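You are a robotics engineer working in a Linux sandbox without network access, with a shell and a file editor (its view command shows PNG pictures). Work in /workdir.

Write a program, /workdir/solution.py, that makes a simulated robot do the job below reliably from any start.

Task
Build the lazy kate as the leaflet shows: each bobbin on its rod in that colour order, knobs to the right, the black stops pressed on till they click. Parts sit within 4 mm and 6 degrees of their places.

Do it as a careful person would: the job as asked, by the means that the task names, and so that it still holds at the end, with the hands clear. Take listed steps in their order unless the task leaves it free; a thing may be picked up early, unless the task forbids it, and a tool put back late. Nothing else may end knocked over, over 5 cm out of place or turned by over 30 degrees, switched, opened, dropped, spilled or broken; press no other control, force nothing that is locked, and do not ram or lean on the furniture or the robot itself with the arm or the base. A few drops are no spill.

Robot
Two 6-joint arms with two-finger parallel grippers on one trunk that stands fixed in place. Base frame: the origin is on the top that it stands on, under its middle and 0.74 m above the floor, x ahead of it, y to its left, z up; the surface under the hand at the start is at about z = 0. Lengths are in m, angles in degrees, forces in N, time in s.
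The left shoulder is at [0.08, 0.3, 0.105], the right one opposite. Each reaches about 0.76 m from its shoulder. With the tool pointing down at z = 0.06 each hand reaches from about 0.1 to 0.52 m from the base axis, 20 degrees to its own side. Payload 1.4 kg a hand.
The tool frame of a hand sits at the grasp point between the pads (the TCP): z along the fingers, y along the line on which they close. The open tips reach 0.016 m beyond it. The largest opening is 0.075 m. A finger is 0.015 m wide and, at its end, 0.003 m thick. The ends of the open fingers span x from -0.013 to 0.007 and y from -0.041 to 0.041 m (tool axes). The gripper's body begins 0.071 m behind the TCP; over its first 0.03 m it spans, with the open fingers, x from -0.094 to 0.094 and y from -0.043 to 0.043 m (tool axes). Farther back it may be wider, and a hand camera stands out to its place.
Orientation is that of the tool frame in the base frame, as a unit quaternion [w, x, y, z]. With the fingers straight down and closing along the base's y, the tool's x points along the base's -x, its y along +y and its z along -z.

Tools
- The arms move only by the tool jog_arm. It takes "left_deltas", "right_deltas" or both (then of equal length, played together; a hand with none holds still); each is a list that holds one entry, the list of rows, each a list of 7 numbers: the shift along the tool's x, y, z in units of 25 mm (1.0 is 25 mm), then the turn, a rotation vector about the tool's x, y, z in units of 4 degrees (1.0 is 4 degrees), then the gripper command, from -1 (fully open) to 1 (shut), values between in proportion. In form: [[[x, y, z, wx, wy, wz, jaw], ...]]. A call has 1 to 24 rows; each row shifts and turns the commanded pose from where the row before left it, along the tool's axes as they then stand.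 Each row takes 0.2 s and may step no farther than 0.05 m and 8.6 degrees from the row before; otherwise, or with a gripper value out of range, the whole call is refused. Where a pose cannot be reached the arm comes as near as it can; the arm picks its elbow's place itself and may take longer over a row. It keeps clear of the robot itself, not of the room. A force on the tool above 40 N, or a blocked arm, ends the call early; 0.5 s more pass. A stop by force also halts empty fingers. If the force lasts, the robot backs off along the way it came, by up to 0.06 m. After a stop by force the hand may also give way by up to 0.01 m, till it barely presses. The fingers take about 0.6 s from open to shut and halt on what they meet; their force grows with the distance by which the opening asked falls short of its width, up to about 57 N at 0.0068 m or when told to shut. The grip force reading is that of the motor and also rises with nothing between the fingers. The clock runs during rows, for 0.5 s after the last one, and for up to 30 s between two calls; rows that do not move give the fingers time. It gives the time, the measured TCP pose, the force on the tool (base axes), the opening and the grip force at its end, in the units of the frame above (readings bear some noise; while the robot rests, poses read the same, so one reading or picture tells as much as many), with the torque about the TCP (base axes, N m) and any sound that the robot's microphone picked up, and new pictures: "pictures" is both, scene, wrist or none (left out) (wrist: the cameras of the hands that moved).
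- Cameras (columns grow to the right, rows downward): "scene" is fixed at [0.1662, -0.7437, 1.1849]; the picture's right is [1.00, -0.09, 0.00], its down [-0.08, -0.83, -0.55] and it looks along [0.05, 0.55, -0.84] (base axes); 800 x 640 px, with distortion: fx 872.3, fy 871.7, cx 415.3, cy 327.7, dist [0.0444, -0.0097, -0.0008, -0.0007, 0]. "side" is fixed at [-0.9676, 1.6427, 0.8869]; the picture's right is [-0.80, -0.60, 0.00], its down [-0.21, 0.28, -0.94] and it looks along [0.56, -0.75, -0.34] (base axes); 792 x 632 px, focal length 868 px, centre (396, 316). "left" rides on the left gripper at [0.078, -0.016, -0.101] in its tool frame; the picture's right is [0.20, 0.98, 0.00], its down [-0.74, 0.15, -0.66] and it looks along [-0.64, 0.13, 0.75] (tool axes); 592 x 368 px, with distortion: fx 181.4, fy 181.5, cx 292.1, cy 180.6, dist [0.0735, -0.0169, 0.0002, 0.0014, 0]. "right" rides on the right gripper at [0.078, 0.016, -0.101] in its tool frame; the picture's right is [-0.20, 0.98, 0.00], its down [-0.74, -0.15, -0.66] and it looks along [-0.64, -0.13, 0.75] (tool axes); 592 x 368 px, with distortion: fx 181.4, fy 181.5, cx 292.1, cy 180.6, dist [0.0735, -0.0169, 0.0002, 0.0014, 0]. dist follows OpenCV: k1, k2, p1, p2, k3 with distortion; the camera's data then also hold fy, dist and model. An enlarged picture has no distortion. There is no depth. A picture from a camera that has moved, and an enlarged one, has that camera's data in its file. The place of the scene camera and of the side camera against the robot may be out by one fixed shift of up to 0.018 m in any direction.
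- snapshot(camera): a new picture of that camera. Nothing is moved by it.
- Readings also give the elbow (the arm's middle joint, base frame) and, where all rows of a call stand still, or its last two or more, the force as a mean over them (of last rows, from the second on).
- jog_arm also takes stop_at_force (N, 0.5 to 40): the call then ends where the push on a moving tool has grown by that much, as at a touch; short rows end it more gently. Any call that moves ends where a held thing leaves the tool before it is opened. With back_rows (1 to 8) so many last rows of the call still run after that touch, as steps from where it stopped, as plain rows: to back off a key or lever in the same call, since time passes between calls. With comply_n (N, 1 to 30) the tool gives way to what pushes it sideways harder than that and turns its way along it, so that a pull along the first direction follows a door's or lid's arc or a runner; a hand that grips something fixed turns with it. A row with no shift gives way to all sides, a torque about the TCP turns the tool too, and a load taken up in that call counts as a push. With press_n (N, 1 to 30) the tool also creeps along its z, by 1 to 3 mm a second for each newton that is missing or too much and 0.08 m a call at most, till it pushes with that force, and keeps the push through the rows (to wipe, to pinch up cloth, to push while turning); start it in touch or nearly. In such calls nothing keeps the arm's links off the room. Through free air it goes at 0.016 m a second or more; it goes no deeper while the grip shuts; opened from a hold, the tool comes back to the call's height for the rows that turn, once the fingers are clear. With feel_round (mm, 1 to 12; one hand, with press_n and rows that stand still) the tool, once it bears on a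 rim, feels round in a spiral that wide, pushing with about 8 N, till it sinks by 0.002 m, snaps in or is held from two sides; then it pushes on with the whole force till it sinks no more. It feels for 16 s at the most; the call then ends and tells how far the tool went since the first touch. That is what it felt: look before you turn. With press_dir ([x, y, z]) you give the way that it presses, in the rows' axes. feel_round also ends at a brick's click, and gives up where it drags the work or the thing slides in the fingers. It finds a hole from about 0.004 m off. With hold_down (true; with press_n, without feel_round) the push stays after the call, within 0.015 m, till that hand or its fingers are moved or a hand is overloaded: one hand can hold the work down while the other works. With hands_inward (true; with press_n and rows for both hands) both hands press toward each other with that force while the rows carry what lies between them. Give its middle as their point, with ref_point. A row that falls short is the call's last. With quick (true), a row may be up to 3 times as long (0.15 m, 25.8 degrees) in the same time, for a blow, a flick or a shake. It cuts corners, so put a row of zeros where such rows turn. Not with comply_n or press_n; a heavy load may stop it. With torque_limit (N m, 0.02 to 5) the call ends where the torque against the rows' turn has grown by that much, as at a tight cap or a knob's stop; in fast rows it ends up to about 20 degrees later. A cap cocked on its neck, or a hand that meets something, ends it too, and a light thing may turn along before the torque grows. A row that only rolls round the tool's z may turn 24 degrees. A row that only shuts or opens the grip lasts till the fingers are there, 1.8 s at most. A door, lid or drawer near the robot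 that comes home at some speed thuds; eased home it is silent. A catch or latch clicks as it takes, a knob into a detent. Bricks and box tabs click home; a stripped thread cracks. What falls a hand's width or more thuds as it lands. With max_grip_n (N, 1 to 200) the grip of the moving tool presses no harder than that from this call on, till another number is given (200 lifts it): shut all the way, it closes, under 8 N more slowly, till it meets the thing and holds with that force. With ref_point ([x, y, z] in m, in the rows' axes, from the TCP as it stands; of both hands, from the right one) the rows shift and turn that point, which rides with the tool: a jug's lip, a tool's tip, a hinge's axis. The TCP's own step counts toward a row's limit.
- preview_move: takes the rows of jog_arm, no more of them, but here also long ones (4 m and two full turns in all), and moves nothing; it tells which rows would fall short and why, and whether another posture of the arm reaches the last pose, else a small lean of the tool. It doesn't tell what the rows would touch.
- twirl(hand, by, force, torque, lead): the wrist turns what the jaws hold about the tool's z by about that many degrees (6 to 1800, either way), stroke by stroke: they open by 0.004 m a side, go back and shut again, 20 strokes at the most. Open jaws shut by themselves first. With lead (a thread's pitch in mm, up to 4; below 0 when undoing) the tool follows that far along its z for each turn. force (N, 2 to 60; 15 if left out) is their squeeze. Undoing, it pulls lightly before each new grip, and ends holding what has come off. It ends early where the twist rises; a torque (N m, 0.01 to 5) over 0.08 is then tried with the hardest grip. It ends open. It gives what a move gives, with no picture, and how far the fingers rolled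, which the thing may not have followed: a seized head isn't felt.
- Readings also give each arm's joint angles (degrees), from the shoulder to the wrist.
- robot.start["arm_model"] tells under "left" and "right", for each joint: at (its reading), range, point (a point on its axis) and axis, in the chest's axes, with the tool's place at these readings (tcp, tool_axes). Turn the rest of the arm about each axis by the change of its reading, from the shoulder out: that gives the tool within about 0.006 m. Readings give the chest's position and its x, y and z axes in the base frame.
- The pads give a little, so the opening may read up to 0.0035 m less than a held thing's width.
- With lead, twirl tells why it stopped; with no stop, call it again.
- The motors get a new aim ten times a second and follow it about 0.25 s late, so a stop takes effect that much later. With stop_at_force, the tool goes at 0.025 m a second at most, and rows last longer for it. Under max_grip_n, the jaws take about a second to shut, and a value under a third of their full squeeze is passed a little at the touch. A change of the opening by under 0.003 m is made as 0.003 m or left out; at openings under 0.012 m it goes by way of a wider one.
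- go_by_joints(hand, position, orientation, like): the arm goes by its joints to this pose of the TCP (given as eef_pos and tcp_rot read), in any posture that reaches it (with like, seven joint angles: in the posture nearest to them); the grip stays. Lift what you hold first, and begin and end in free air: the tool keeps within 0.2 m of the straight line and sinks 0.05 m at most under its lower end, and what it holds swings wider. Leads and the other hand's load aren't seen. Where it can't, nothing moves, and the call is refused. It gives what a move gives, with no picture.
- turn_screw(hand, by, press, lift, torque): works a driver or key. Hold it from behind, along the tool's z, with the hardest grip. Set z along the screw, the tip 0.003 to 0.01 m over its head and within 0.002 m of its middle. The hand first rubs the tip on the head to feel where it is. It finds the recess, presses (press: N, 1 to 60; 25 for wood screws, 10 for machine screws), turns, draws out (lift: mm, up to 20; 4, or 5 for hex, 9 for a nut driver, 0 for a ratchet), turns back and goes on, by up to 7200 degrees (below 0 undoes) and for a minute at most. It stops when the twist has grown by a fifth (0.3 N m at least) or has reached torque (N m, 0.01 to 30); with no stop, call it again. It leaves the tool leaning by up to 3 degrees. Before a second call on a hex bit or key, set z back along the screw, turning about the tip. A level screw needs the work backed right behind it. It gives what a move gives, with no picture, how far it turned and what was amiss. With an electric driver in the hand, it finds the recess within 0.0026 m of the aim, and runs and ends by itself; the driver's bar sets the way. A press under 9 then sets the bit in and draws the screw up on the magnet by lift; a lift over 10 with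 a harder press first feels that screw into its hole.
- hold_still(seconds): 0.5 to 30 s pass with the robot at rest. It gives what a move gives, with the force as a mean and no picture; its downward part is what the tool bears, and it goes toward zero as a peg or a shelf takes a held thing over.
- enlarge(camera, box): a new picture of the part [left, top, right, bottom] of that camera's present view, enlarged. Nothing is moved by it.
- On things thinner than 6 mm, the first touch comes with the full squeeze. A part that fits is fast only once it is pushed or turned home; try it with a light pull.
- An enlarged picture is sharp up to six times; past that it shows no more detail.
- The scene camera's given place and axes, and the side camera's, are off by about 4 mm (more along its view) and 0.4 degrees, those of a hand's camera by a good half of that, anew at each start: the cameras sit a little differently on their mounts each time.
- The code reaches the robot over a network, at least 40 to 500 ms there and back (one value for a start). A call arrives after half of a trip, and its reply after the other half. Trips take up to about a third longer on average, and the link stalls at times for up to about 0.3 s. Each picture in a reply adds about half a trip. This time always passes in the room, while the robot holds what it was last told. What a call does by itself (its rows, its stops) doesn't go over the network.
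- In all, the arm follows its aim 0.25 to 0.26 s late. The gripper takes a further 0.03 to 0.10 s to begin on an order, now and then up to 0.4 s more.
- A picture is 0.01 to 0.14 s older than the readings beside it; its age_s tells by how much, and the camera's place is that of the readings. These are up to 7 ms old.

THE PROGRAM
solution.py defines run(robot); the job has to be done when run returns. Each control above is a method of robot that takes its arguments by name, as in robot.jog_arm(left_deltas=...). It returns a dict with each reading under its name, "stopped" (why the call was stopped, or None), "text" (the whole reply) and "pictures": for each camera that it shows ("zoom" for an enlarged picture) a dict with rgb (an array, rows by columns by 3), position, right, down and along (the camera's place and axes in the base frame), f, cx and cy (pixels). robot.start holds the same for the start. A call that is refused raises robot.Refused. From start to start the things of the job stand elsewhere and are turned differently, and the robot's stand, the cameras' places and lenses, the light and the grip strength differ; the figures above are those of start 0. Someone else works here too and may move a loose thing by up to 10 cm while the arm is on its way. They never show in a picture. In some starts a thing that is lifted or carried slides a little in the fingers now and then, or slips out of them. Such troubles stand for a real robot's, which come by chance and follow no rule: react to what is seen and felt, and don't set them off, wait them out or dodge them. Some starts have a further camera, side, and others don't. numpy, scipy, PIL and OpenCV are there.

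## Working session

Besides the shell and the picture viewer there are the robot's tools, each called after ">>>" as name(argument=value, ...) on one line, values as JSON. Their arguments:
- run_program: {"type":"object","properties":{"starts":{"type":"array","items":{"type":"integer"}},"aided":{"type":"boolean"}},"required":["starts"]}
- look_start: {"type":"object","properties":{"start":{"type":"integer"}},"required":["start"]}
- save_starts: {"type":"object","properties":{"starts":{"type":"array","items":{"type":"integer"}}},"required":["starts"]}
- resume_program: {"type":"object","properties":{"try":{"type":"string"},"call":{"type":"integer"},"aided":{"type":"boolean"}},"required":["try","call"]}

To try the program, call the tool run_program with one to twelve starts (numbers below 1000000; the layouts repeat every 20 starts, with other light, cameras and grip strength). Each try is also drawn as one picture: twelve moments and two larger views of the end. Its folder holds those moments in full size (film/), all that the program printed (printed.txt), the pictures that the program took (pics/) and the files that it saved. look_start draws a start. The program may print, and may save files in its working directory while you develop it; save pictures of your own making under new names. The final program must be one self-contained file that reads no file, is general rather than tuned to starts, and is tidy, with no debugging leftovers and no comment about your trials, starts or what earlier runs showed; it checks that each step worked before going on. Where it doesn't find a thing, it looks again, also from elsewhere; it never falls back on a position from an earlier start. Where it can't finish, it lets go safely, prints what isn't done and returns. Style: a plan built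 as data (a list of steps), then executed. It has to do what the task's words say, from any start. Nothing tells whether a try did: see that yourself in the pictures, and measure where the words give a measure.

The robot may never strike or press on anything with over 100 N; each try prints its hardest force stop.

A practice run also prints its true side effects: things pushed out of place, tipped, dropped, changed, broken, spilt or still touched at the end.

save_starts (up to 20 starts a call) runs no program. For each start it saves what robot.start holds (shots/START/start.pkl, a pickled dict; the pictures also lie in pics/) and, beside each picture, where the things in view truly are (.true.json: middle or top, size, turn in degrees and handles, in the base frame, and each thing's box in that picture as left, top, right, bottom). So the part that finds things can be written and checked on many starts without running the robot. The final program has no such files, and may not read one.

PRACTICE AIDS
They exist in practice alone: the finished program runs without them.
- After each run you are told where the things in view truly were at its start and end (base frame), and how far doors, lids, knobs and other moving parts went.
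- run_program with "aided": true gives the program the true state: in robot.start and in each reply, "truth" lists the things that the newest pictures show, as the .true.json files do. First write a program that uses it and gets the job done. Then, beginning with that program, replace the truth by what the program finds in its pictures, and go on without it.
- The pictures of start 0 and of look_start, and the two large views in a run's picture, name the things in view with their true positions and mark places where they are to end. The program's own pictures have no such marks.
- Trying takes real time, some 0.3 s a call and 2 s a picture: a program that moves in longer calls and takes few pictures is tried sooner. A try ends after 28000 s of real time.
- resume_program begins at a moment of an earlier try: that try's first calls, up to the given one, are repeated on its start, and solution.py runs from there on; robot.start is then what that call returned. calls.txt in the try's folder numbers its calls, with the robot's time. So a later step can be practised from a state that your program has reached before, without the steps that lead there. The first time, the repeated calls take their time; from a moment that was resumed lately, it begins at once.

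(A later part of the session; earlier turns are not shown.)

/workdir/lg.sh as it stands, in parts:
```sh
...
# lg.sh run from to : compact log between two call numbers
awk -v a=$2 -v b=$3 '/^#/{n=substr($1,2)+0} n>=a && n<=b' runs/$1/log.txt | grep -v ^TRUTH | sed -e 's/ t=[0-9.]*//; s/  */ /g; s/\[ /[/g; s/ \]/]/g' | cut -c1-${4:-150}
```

```bash
cd /workdir && awk '/checkpoint.*left board/{f=1} /checkpoint.*far rod/{f=0} f' runs/015_start107/log.txt | sed -e 's/ t=[0-9.]*//; s/  */ /g; s/\[ /[/g; s/ \]/]/g' | cut -c1-170 | sed -n 10,75p
```

```text
#81 | l7 at [381.4 -10.2 121.6] off [-1.7 -1.9 -1.4 -0.5 0.4 0.2] F [2. -2.5 2.4] w 5.4
#82 | r13 at [392.5 -222.8 68.3] off [-0.6 0.5 -0.5 -0.4 -0.2 0.3] F [-2.2 -0.5 -1.6] w 20.3
#84 fit 1.2s surprise 3.2 bas:54/55,58/69 rigboa:58/77,17/29 lefboa:65/70,3/3 farrod:67/79,40/46
#85 | r3 at [393.3 -209.5 69.4] off [-1.1 -0.6 0.2 -0.1 0.1 0.4] F [-3.5 -0.9 -1.1] w 20.3
#87 fit 0.6s surprise 2.6 bas:75/75,162/194 rigboa:87/113,51/81 lefboa:9/13,11/11 farrod:131/153,73/90
#88 | r1 at [393.3 -210.4 69.8] off [-1.5 -0.9 0.7 0.1 0.1 0.5] F [0.7 0.5 0.8] w 20.3
#89 | r1 at [393.6 -209.3 69.4] off [-1.8 -0.6 0.6 0.2 0. 0.6] F [-0.1 -0.5 -0.8] w 20.3
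#90 | r1 at [393.7 -209.3 69.] off [-2.1 -0.7 0.3 0.2 0. 0.7] F [-0.7 -0.6 0.3] w 20.3
#91 | r1 at [394.1 -208.7 69.1] off [-2.1 -0.3 0.3 -0. 0. 0.4] F [-2.6 0.3 -1.3] w 20.3
line up far rod [1.7 0.3] [0.7 0.2] [(131, 153), (73, 90)]
#92 | r6 at [394.7 -201.9 69.1] off [-1.7 -6.3 0.1 -1.4 -0.2 0.1] F [-2.6 -3.3 -0.7] w 20.3
#94 fit 1.1s surprise 2.7 bas:58/74,173/204 rigboa:7/115,21/92 lefboa:7/11,14/16 farrod:127/149,69/88
started [1.9 -54.7 -3.9] [0.8 -126.7 -0.3 -1.5 0. -0.4] [(127, 149), (69, 88)]
SETBACK start the far rod the far rod didn't enter the right board
#95 | r6 at [393.4 -218.5 68.1] off [-1.7 0.7 -1.1 0.1 0.2 -0.3] F [4.7 0.9 1.8] w 20.3
#96 | r3 at [394.1 -223.5 69.] off [-0.3 -1. -0.2 -0.6 0. -0.3] F [1. 0.9 -0.4] w 20.3
#98 fit 0.6s surprise 4.8 bas:55/55,61/74 rigboa:63/79,21/31 lefboa:63/72,4/4 farrod:68/76,38/46
#99 | r3 at [394.3 -211.2 70.2] off [0.1 -2.6 0.9 -0.3 -0. 0.3] F [-4.1 -1.5 -1.4] w 20.3
#101 fit 0.6s surprise 4.2 bas:74/74,163/195 rigboa:91/115,49/84 lefboa:10/13,11/12 farrod:116/153,74/92
#102 | r1 at [393. -209.7 69.] off [-0.6 -2.2 0.3 -0.3 0.1 0.5] F [1.7 -0.3 0.2] w 20.3
#103 | r1 at [392.9 -209. 68.9] off [-1.2 -2.3 0.1 -0.3 0.1 0.7] F [1.8 0. 1.1] w 20.3
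#104 | r1 at [394. -207.7 68.1] off [-0.7 -1.3 -0.8 -0.2 -0. 0.3] F [3.4 1.1 0.] w 20.3
#105 | r1 at [394.8 -207.6 70.] off [0.2 -0.8 0.5 -0.1 -0.2 0.2] F [-3.9 -0.6 -1.7] w 20.3
line up far rod [3.3 0.3] [2.2 0.4] [(116, 153), (74, 92)]
#107 fit 0.6s surprise 1.5 bas:74/74,169/201 rigboa:91/113,55/86 lefboa:10/13,13/15 farrod:124/152,72/93
#108 | r1 at [393.3 -208.2 68.9] off [-0.6 -0.6 -0.2 -0.2 0. -0.] F [3.6 0.6 0.8] w 20.3
line up far rod [2.6 0.3] [0.5 0.3] [(124, 152), (72, 93)]
#109 | r6 at [392.6 -201. 69.5] off [-1.8 -6.1 -0. -1.5 0.3 -0.1] F [-4. -4.9 -0.1] w 20.3
#111 fit 0.5s surprise 3.1 bas:57/74,171/198 rigboa:5/116,19/90 lefboa:8/12,15/16 farrod:125/149,75/90
started [-0.6 -54.6 -3.2] [-0.9 -126.5 0.3 -1.4 0. -0.1] [(125, 149), (75, 90)]
SETBACK start the far rod the far rod didn't enter the right board
#112 | r6 at [392.8 -218.6 68.7] off [-0.2 0.2 -1. 0. 0. -0.2] F [3.4 0.7 0.] w 20.3
#113 | r3 at [391.6 -223.4 68.7] off [-2.3 -1.2 -0.6 -0.5 0.1 -0.2] F [3.5 1. -0.1] w 20.3
#115 fit 0.4s surprise 3.8 bas:54/54,60/73 rigboa:62/79,21/27 lefboa:67/71,4/4 farrod:70/77,41/46
#116 | r3 at [390.9 -209.8 69.6] off [-2.9 -1.4 0.3 -0.3 0.1 0.3] F [-3. -0.7 -1.1] w 20.3
#118 fit 0.7s surprise 2.0 bas:75/75,161/191 rigboa:94/113,51/80 lefboa:10/13,10/11 farrod:134/152,72/89
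#119 | r1 at [393.2 -208.8 70.2] off [-2.1 -0.7 1.1 -0.4 0.1 0.3] F [-3.8 -0.8 -0.9] w 20.3
#120 | r1 at [394.4 -209. 69.4] off [-1.2 -1.1 0.9 -0.3 0.1 0.2] F [-3.3 -0.9 -0.9] w 20.3
#121 | r1 at [393.9 -208.2 68.7] off [-1.3 -0.7 0.3 -0.4 0.3 0.1] F [0.3 -0.8 0.5] w 20.3
line up far rod [3. 0.3] [0.8 0.2] [(134, 152), (72, 89)]
#122 | r6 at [393.2 -200.8 68.7] off [-1.8 -6.2 -0.4 -1.7 -0. 0.] F [-2.6 -3.6 -1.1] w 20.3
#124 fit 1.1s surprise 3.2 bas:56/73,168/202 rigboa:6/116,18/92 lefboa:7/10,17/17 farrod:124/148,69/88
started [0.6 -54.7 -2.9] [-0.1 -126.6 -0.7 -0.9 0. -0.3] [(124, 148), (69, 88)]
SETBACK start the far rod the far rod didn't enter the right board
#125 | r6 at [393.2 -218.1 67.6] off [-0.5 0.2 -1.1 0.1 0.2 -0.2] F [3.8 0.3 0.8] w 20.3
#126 | r3 at [393. -222.9 68.2] off [-1. -1.3 -1.1 -0.4 0. -0.2] F [3.6 1.5 -0.1] w 20.3
#128 fit 0.5s surprise 3.8 bas:55/55,61/74 rigboa:61/77,21/27 lefboa:61/70,4/4 farrod:68/76,37/46
#129 | r3 at [392.9 -210.1 69.4] off [-1.1 -2.1 0.1 -0.1 0.1 0.5] F [-3.7 -1.1 -1.2] w 20.3
#131 fit 0.6s surprise 3.3 bas:74/74,159/191 rigboa:97/113,56/84 lefboa:8/12,14/14 farrod:120/155,73/90
#132 | r1 at [394.1 -209.1 69.7] off [-0.4 -1. 0.5 -0.1 0.1 0.2] F [-2.8 -0.4 -1.2] w 20.3
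#133 | r1 at [393.5 -208.4 69.5] off [-0.9 -1. 0.5 -0.1 -0. 0.2] F [2.1 -1. -0.2] w 20.3
line up far rod [1.7 0.1] [0.9 0.1] [(120, 155), (73, 90)]
#134 | r6 at [392.9 -194. 69.5] off [-2. -0.3 0.8 0.2 -0.1 0.2] F [-3.4 -1.5 -1.5] w 20.3
#136 fit 1.1s surprise 2.0 bas:76/76,178/206 rigboa:106/119,63/94 lefboa:8/12,15/18 farrod:113/149,76/96
started [-0.6 -46.3 2.4] [-0.6 -118.3 0.5 0.8 -0. -0.] [(113, 149), (76, 96)]
```

```bash
cd /workdir && python3 - <<'E'
import cv2,numpy as np
d='runs/015_start107/fit/'
R=[np.hstack([cv2.resize(cv2.imread(d+f'{n}_{c}.png'),None,fx=1.6,fy=1.6,interpolation=cv2.INTER_NEAREST) for c in('0left','1right')]) for n in('118','124','136')]
cv2.imwrite('view/s.png',np.vstack(R))
E
```

```text
(no output)
```

View /workdir/view/s.png

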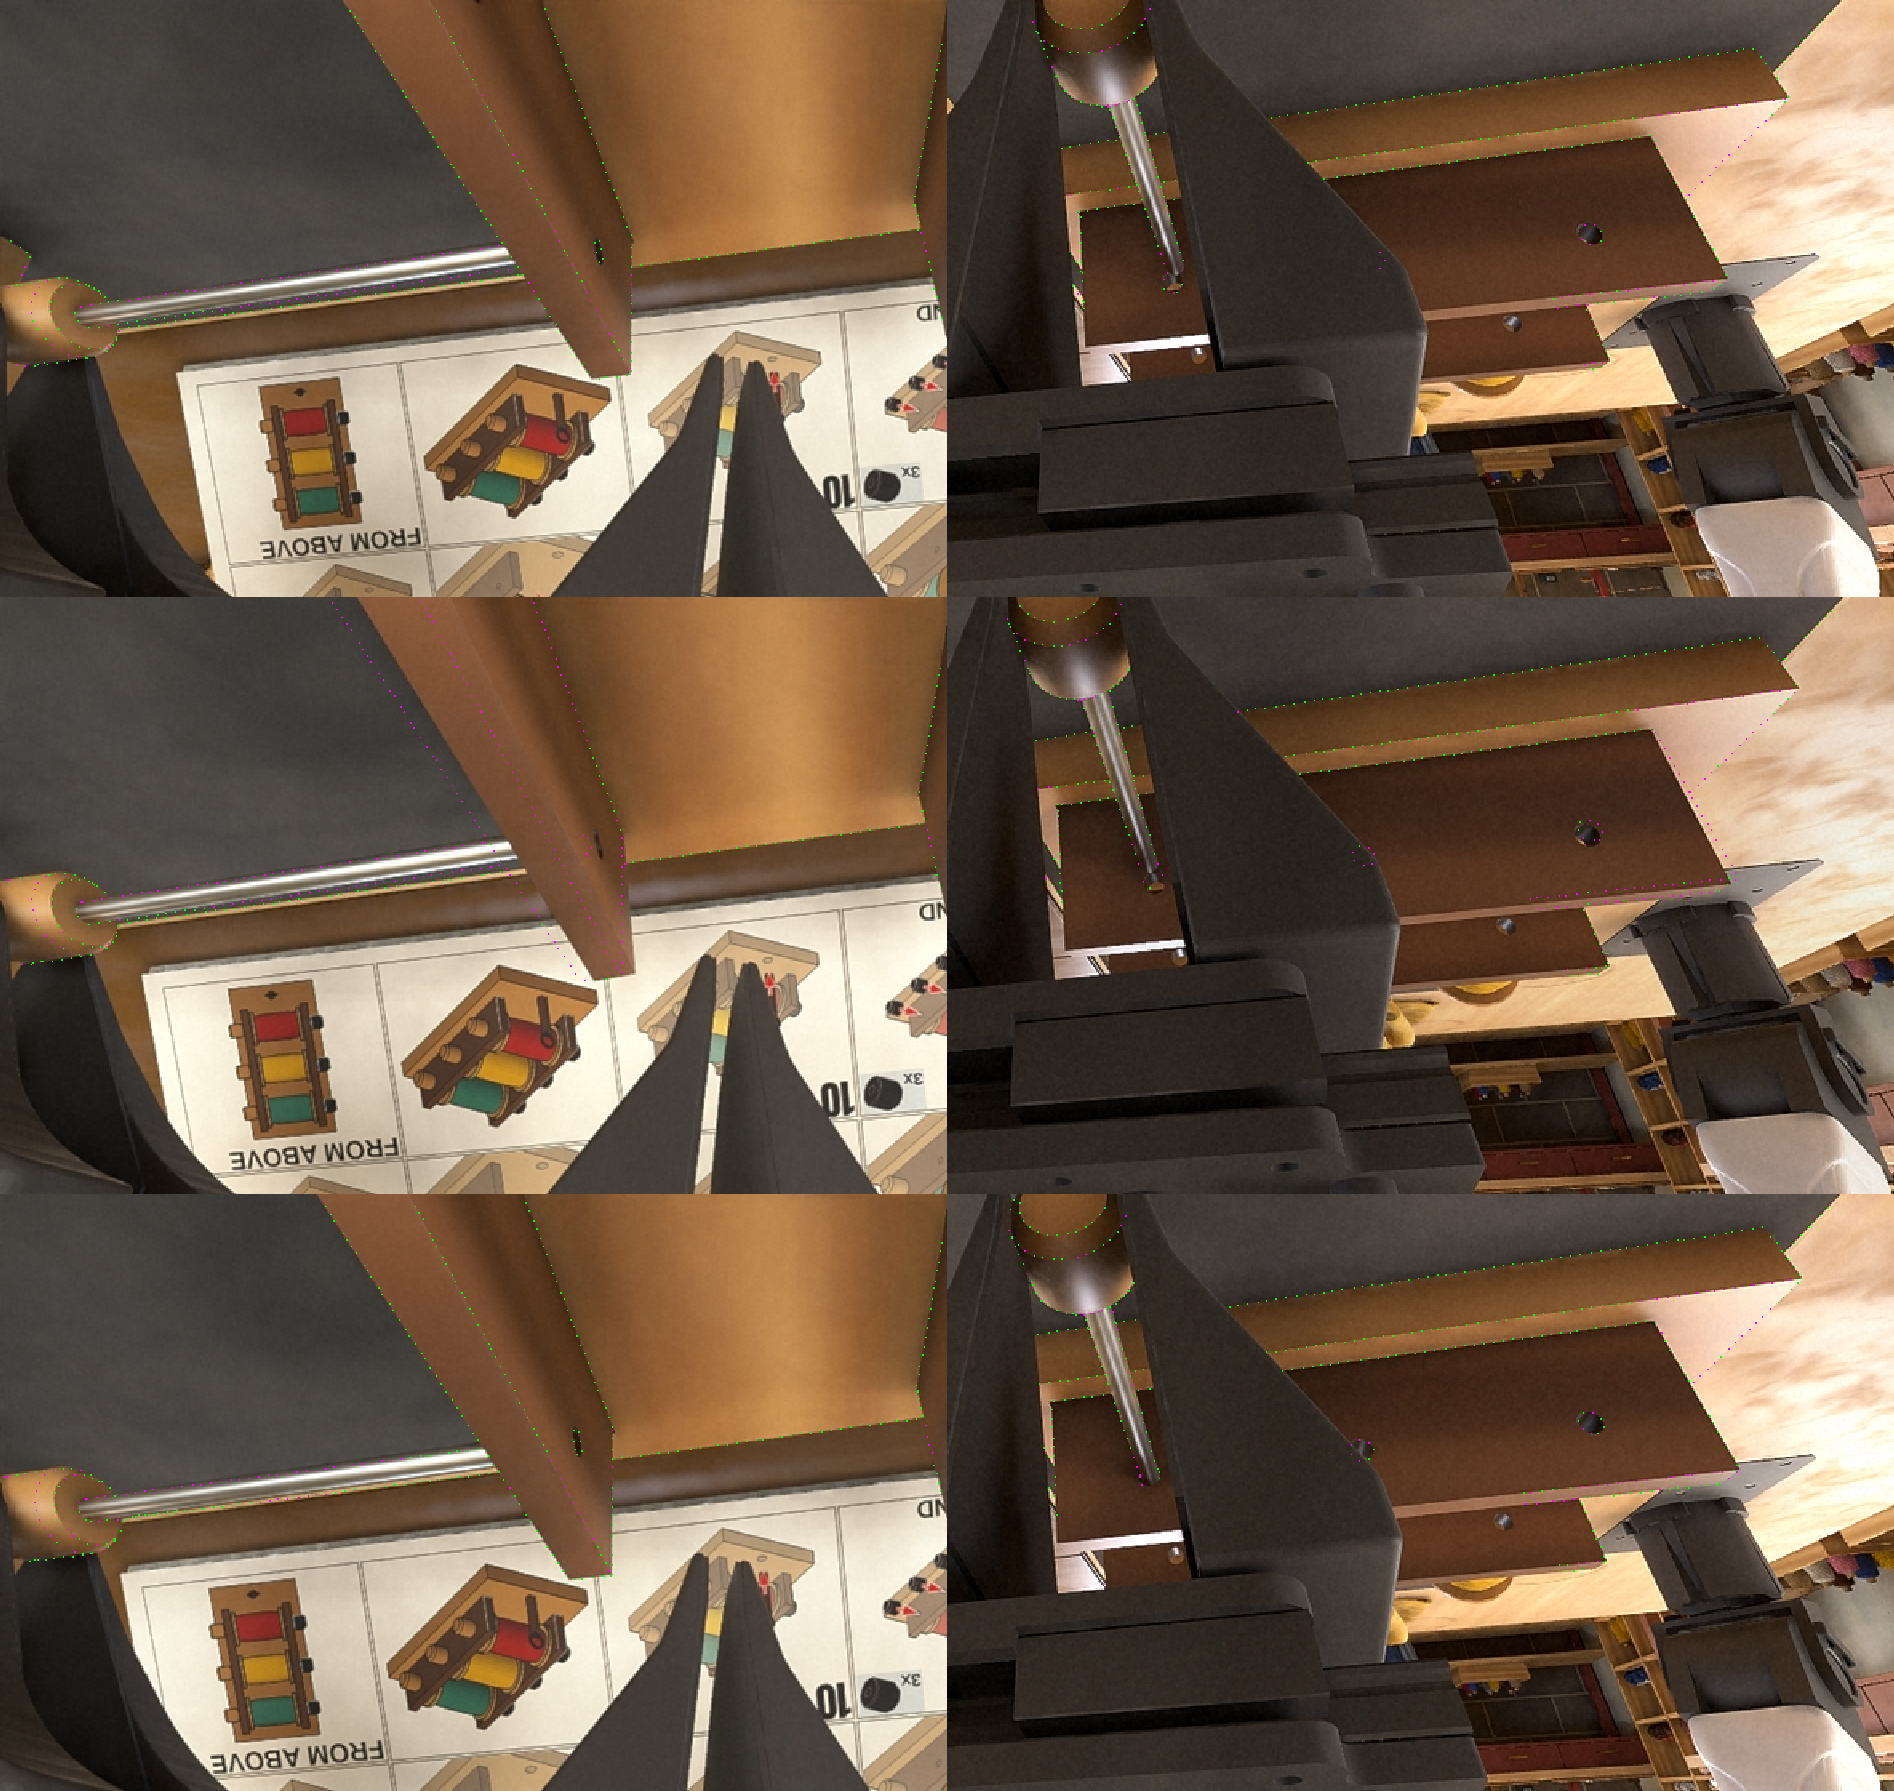

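```bash
cd /workdir && wc -l src/*.py && cat src/h_job.py
```

```text
  114 src/a_geometry.py
  141 src/b_shapes.py
  109 src/c_parts.py
  351 src/d_vision.py
  293 src/e_arms.py
  121 src/f_kit.py
  279 src/g_handling.py
  338 src/h_job.py
 1746 total


# ---------------------------------------------------------------- the steps

class Job(Handler):
    def find_kit(self):
        """Find the tray in a picture, then learn from close looks at the base how the hands truly lie."""
        guides = [self.tray, self.base] + [part for part in self.parts.values() if part.kind is BOBBIN]
        unknown = self.world.memento()
        for view in chain([self.lenses[self.scene]], self.lookouts(self.left, self.tray.T[:3, 3])):
            for _, T in self.world.search(view, guides, 180, 5, (-8, -4, 0, 4, 8), 1):
                self.world.put(self.tray, None, T, spread((6, 6, 0.3), (0.05, 0.05, 2)))
            for part in self.parts.values():
                self.world.loosen(part, spread((0.7, 0.7, 0.15), (0.05, 0.05, 0.3)))
            support = self.world.fit([view], self.things)
            log("kit", view.camera.name, [support.counts[g] for g in guides])
            if support.share(self.base) > 0.4 and support.share(self.tray) > 0.4:
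                break
            self.world.restore(unknown)
        else:
            raise Setback("the kit isn't to be seen")
        self.look((self.left.camera,), (self.right.camera,))
        for hand, other, y in ((self.right, self.left, 260), (self.left, self.right, -260)):
            hand.asked_opening = 30
            self.travel(other, self.choose(other, [self.base.T @ shift(0, y, 115) @ aim(0, 0, lean) for lean in (10, 20, 30)]))
            self.travel(hand, self.choose(hand, [self.base.T @ shift(0, np.sign(y) * -20, 75) @ aim(0, 0, lean)
                                                 for lean in (0, 10, 20, 30)]))
            self.look((hand.camera,), (other.camera,))
            self.look((hand.camera, hand.T[:3, 3], 1.8), fingers=True)

    def stand_board(self, board):
        """Dip one corner into the slot, draw it to the slot's wall and end, then swing the board down."""
        def tipped(x, y, depth, pitch, roll):
            return shift(x - 100, y, 12 - depth - 31) @ turn(Y, -pitch) @ turn(X, roll) @ shift(100, 0, 31)

        def shots():
            slot = self.around(SLOT_X, slot_y, 38, (220, 0, 75))
            return (left.camera, slot, 1.7), (right.camera, slot, 2.5)

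        def look_again():
            self.world.loosen(board, spread(0.5, 1))
            self.stir_base(1)
            self.look(*shots())

        left, right = self.hands
        hover = tipped(4, -2, -5, 7, -5)
        self.fetch(left, board, [tipped(4, -2, -30, 7, -5), np.eye(4)])
        corner = inv(board.placing) @ shift(-100, 0, -31)
        slot_y = board.seat[1, 3] / MM
        self.watch_from(right, [shift(20, slot_y - away, 95) @ aim(yaw, lean, 15) for away in (180, 205, 230)
                                for yaw, lean in ((50, 15), (35, 10), (20, 0))],
                        self.around(SLOT_X, slot_y - 9, 30, (200, 0, 30)), self.holding(board))
        self.travel(left, self.holding(board, tipped(4, -2, -20, 7, -5)))
        self.stir_base(0.5)
        self.look((left.camera,), (right.camera,))
        self.move({left: [self.holding(board, hover)]}, 5)
        self.line_up(board, hover, shots, corner)
        self.nudge(left, [self.holding(board, tipped(*station)) for station in (
            (4, -2, 3, 7, -5), (4, 2.5, 4, 7, -5), (4, 1, 6, 7, -2), (4, 0, 8, 6, 0))], 1.5)
        look_again()
        dipped = BASE_TOP - (inv(self.base.T) @ board.T @ corner)[2, 3] / MM
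        log("dipped", dipped, board.miss())
        if dipped < 2.5:
            raise Setback(f"the {board.name} didn't find its slot")
        for newtons in (2, 4.5, 7):
            pull, point = -newtons * self.base.T[:3, 0], (board.T @ corner)[:3, 3]
            self.move({left: [left.pushing(self.holding(board, tipped(0, 0, depth, pitch, 0)), share * pull, point)
                              for depth, pitch, share in ((8, 5.5, 1), (8, 0, 1), (15, 0, 0.3))]}, 1.5)
            self.bear_down(board, 12)
            log("swung", newtons, board.miss())
            if board.miss()[2] < 3:
                break
        look_again()
        self.check(board)
        self.release(left, spread(0.3, 0.7))
        self.look(*shots())
        self.check(board)

    def from_right(self):
        """The right hand's shot of the right board."""
        return self.right.camera, self.on_base((-90, -57, 90), (115, -57, 10)), 2.5

    def from_left(self, rod):
        """The left hand's shot of the place where a rod comes out of the left board."""
        return self.left.camera, self.around(rod.seat[0, 3] / MM, 60, 40, (100, 0, 60)), 3

    def start_rod(self, rod):
        """Put the rod's tip into its hole in the right board."""
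        def shots():
            return (left.camera, [rod.T[:3, 3], *self.on_base((x, 30, 60))], 2.5), self.from_right()

        left, right = self.hands
        x = rod.seat[0, 3] / MM
        if right.held is not rod and rod.lodged():
            self.grasp(right, rod, [drawn(-75), np.eye(4)])
        if right.held is rod and rod.tip()[1] > -65 and abs(rod.tip()[2]) < 40:
            self.move({right: [shift(*(-self.base.T[:3, 1] * (rod.tip()[1] + 72))) @ right.T]}, 4)
        if left.held:
            self.put_back(left)
        self.fetch(right, rod, [drawn(-75), np.eye(4)])
        self.watch_from(left, [shift(x - 10, -10, 105) @ aim(yaw, 0, lean) for yaw, lean in ((-20, 25), (-20, 35), (-35, 30), (-20, 15))],
                        self.around(x, -75, 66, (20, 40, 0)), self.holding(rod, drawn(-47)))
        self.travel(right, self.holding(rod, drawn(-75)))
        self.look((left.camera,), (right.camera,))
        self.move({right: [self.holding(rod, drawn(-61))]}, 5)
        self.line_up(rod, drawn(-61), shots, shift(y=ROD_TIP))
        self.nudge(right, [self.holding(rod, drawn(-48))], 2.5)
        self.stir_base(0.5)
        self.world.loosen(rod, spread(0.2, 0.3))
        self.look(*shots())
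        log("started", rod.tip(), rod.miss(), self.support.counts[rod])
        if not rod.lodged():
            raise Setback(f"the {rod.name} didn't enter the right board")

    def thread_bobbin(self, bobbin, rod):
        """Hold the bobbin between the boards, push the rod into it and leave it hanging there."""
        def shots():
            return (left.camera, bobbin.corners(25), 2), self.from_right(), (self.scene, bobbin.corners(40), 6)

        left, right = self.hands
        if left.held is not bobbin and bobbin.lodged() and rod.lodged() and rod.tip()[1] > -25:
            return
        if right.held is not rod or not rod.lodged() or rod.askew():
            self.start_rod(rod)
        if rod.tip()[1] > -46:
            self.move({right: [self.holding(rod, drawn(-49))]}, 3)
            self.settle(right, self.holding(rod, drawn(-49)), 1.5, 1.5)
        self.fetch(left, bobbin, [shift(z=55), np.eye(4)])
        if not bobbin.lodged():
            self.travel(left, self.holding(bobbin, shift(z=55)))
            self.line_up(bobbin, shift(z=52), shots, mm=1.1, degrees=0.8)
            for aside in (0, -3, 3):
                self.nudge(left, [self.holding(bobbin, shift(0, aside, height)) for height in (52, 36)], 4)
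                log("between", aside, bobbin.miss())
                if bobbin.miss()[2] < 41:
                    break
                self.move({left: [self.holding(bobbin, shift(0, aside, 54))]}, 5)
            else:
                raise Setback(f"the {bobbin.name} didn't go between the boards")
            self.nudge(left, [self.holding(bobbin, shift(y=aside))], 6)
        self.line_up(bobbin, np.eye(4), shots, mm=1.3, degrees=0.9)
        last = next((y for y in range(30, -15, -5) if self.clearance(right, self.holding(rod, drawn(y)), self.things) > 12), -15)
        for depth in (-25, last):
            if rod.lodged():
                self.move({right: [self.holding(rod, drawn(depth))]}, 4)
            if rod.tip()[1] < depth - 8:
                raise Setback(f"the {rod.name} didn't enter the {bobbin.name}")
        self.stir_base(0.5)
        self.world.loosen(rod, spread(0.3, 0.5))
        self.look(*shots())
        log("threaded", depth, rod.tip(), rod.miss(), bobbin.miss(), self.support.counts[rod])
        if not rod.lodged() or rod.tip()[1] < depth - 10:
            raise Setback(f"the {rod.name} didn't enter the {bobbin.name}")
        self.check(bobbin, mm=(4, 7, 4))
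        self.release(left, spread(1, 1))

    def push_home(self, bobbin, rod):
        """Steer the rod's tip, which the bobbin hides, through the left board till the knob is home."""
        def shots():
            axis = level(rod.T)
            along = apply(inv(axis), self.on_base((0, 1.5, ROD_Z))[0])[1] / MM
            self.world.put(bobbin, rod, inv(rod.T) @ axis @ shift(0, along, -1.2), spread((0.3, 1.5, 0.15), (0.15, 0, 0.3)))
            camera, points, zoom = self.from_left(rod)
            return (camera, [*points, *self.on_base((x, -57, 70))], zoom), self.from_right()

        def look_again():
            self.stir_base(1)
            self.world.loosen(rod, spread(0.3, 0.5))
            self.look(*shots())

        left, right = self.hands
        x = rod.seat[0, 3] / MM
        if right.held is rod and rod.askew():
            self.release(right, spread(1, 2))
        if right.held is not rod:
            self.grasp(right, rod, [np.eye(4)])
        self.watch_from(left, [shift(x, 125, 85) @ aim(-90, -lean, roll) for lean, roll in ((35, 0), (35, 15), (25, 0), (35, -15))],
                        self.around(x, 60, ROD_Z, (16, 0, 16)), self.holding(rod))
        for aside, above in ((0, 0.4), (0, 2), (1.5, 0.4), (-1.5, 0.4), (0, -1)):
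            if rod.tip()[1] > 53:
                break
            self.move({right: [self.holding(rod, drawn(39, aside, above))]}, 4)
            self.world.loosen(rod, spread(0.3, 0.7))
            self.line_up(rod, drawn(39, aside, above), shots, shift(y=ROD_TIP), 1.1, 1)
            self.nudge(right, [self.holding(rod, drawn(58, aside, above))], 2.5)
            look_again()
            log("second hole", rod.tip(), self.support.counts[rod])
        if rod.tip()[1] <= 53:
            raise Setback(f"the {rod.name} didn't enter the left board")
        self.move({right: [self.holding(rod, shift(y=4))]}, 3)
        look_again()
        self.check(rod, bobbin, mm=4.5)
        self.move({right: [right.T]})
        self.release(right, spread(0.5, 0.7))
        self.world.hand_over(bobbin, self.base)

    def press_stop(self, stop, rod):
        """Hold the rod by its knob and press the stop onto its tip till it clicks."""
        def shots():
            return [self.from_left(rod)]

        left, right = self.hands
        if not stop.clicked:
            if right.held is not rod:
                self.grasp(right, rod, [np.eye(4)])
                self.stir_base(1)
            if left.held is not stop and stop.lodged():
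                self.grasp(left, stop, [np.eye(4)])
            if not stop.lodged():
                self.fetch(left, stop, [shift(y=35), np.eye(4)])
                self.travel(left, self.holding(stop, shift(y=35)))
                self.look((left.camera,), *shots())
                self.move({left: [self.holding(stop, shift(y=18))]}, 5)
                self.line_up(stop, shift(y=18), shots)
            self.nudge(left, [self.holding(stop, shift(y=2))], 2)
            self.world.loosen(stop, spread(0.3, 0.7))
            self.stir_base(1)
            self.look(*shots())
            log("on tip", stop.miss(), rod.miss(), self.support.counts[stop])
            if stop.miss()[1] - rod.miss()[1] < 10:
                self.squeeze(stop, rod)
        if not stop.clicked:
            self.move({left: [self.holding(stop, shift(y=30))]}, 4)
            raise Setback(f"the {stop.name} didn't click")
        for hand in self.hands:
            if hand.held:
                self.release(hand, spread(0.7, 0.7))
        self.stir_base(1.5)
        self.look(*shots(), (right.camera, rod.corners(20), 3))
        self.check(stop, rod, mm=4)

    def squeeze(self, stop, rod):
        """Push the stop and the rod against each other, harder and harder till the click, and ease off."""
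        places = {self.left: self.holding(stop, shift(y=2)), self.right: self.holding(rod)}
        for newtons in range(8, 29, 4):
            paths = {hand: [hand.pushing(places[hand], sign * newtons * self.base.T[:3, 1], hand.held.T[:3, 3])] * 2
                     for hand, sign in zip(self.hands, (-1, 1))}
            if stop.clicked or not self.move(paths, 6):
                break
        self.move({self.left: [self.holding(stop)], self.right: [self.holding(rod)]}, 10)

    def plant_post(self, post):
        """Lower the post into its hole, lifting and aiming anew where it meets the rim."""
        def shots():
            return [(hand.camera, self.around(POST_X, 0, 40, (50, 50, 80)), 4) for hand in self.hands]

        left, right = self.hands
        rim = BASE_TOP - POST_FLOOR
        self.fetch(left, post, [shift(z=rim + 18), np.eye(4)])
        self.watch_from(right, [shift(x, -225, 75) @ aim(yaw, 25, lean) for lean in (0, 15) for x, yaw in ((-110, 80), (-100, 60), (-90, 45))],
                        self.around(POST_X, -8, 25, (20, 0, 26)), self.holding(post))
        self.travel(left, self.holding(post, shift(z=rim + 18)))
        self.look((left.camera,), (right.camera,))
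        for x, y in ((0, 0), (0, 0), (0, 1), (0, -1), (1, 0), (-1, 0)):
            self.move({left: [self.holding(post, shift(x, y, rim + 4))]}, 5)
            self.world.loosen(post, spread(0.5, 0.7))
            self.line_up(post, shift(x, y, rim + 2.5), shots, mm=0.7)
            self.nudge(left, [self.holding(post, shift(x, y, rim - 7))], 1.5)
            log("dipped", post.miss())
            if post.miss()[2] < rim - 3.5:
                break
        else:
            raise Setback("the post didn't find its hole")
        self.move({left: [self.holding(post, shift(z=-1))]}, 2)
        self.bear_down(post, 8)
        self.stir_base(1)
        self.world.loosen(post, spread(1, 1))
        self.look(*shots())
        self.check(post)
        self.release(left, spread(0.5, 1))
        self.look(*shots())
        self.check(post)

    def stand_clear(self):
        for hand, side in zip(self.hands, (1, -1)):
            self.travel(hand, self.choose(hand, [self.base.T @ shift(0, side * away, 120) @ aim(0, 0, lean)
                                                 for away in (190, 230) for lean in (10, 20, 30)]))

    def look_over(self):
        """With the hands clear, see that every part is still in its seat."""
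        self.stand_clear()
        self.stir_base(1)
        kate = self.around(0, 0, 40, (250, 170, 100))
        self.look((self.left.camera, kate, 3), (self.right.camera, kate, 3), (self.scene, kate, 5))
        self.check(*self.parts.values(), mm=4.5, degrees=6)

    def carry_out(self, step):
        """Try a step till it works; gives what stood in its way if it never does."""
        for _ in range(ATTEMPTS):
            try:
                self.recover()
                step.action(self, *(self.parts[name] for name in step.parts))
                return None
            except self.troubles as setback:
                trouble = setback
                log("SETBACK", step.label, setback)
                print(f"{step.label}: {setback}")
        return trouble

    def give_up(self):
        self.let_go()
        with suppress(*self.troubles):
            self.stand_clear()


# ---------------------------------------------------------------- the plan

ATTEMPTS = 5
Step = namedtuple("Step", "label action parts")
PLAN = [
    Step("find the kit", Job.find_kit, []),
    Step("stand the right board in its slot", Job.stand_board, ["right board"]),
    Step("stand the left board in its slot", Job.stand_board, ["left board"]),
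    Step("start the far rod", Job.start_rod, ["far rod"]),
    Step("thread the teal bobbin", Job.thread_bobbin, ["teal bobbin", "far rod"]),
    Step("push the far rod home", Job.push_home, ["teal bobbin", "far rod"]),
    Step("start the middle rod", Job.start_rod, ["middle rod"]),
    Step("thread the yellow bobbin", Job.thread_bobbin, ["yellow bobbin", "middle rod"]),
    Step("push the middle rod home", Job.push_home, ["yellow bobbin", "middle rod"]),
    Step("start the near rod", Job.start_rod, ["near rod"]),
    Step("thread the red bobbin", Job.thread_bobbin, ["red bobbin", "near rod"]),
    Step("push the near rod home", Job.push_home, ["red bobbin", "near rod"]),
    Step("press the far stop on", Job.press_stop, ["far stop", "far rod"]),
    Step("press the middle stop on", Job.press_stop, ["middle stop", "middle rod"]),
    Step("press the near stop on", Job.press_stop, ["near stop", "near rod"]),
    Step("plant the guide post", Job.plant_post, ["post"]),
    Step("look the kate over", Job.look_over, []),
]


def run(robot):
    job = Job(robot)
    for number, step in enumerate(PLAN):
        if job.carry_out(step):
            job.give_up()
            print("Not done: " + "; ".join(left.label for left in PLAN[number:]) + ".")
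            return
    print("The lazy kate is built.")
```

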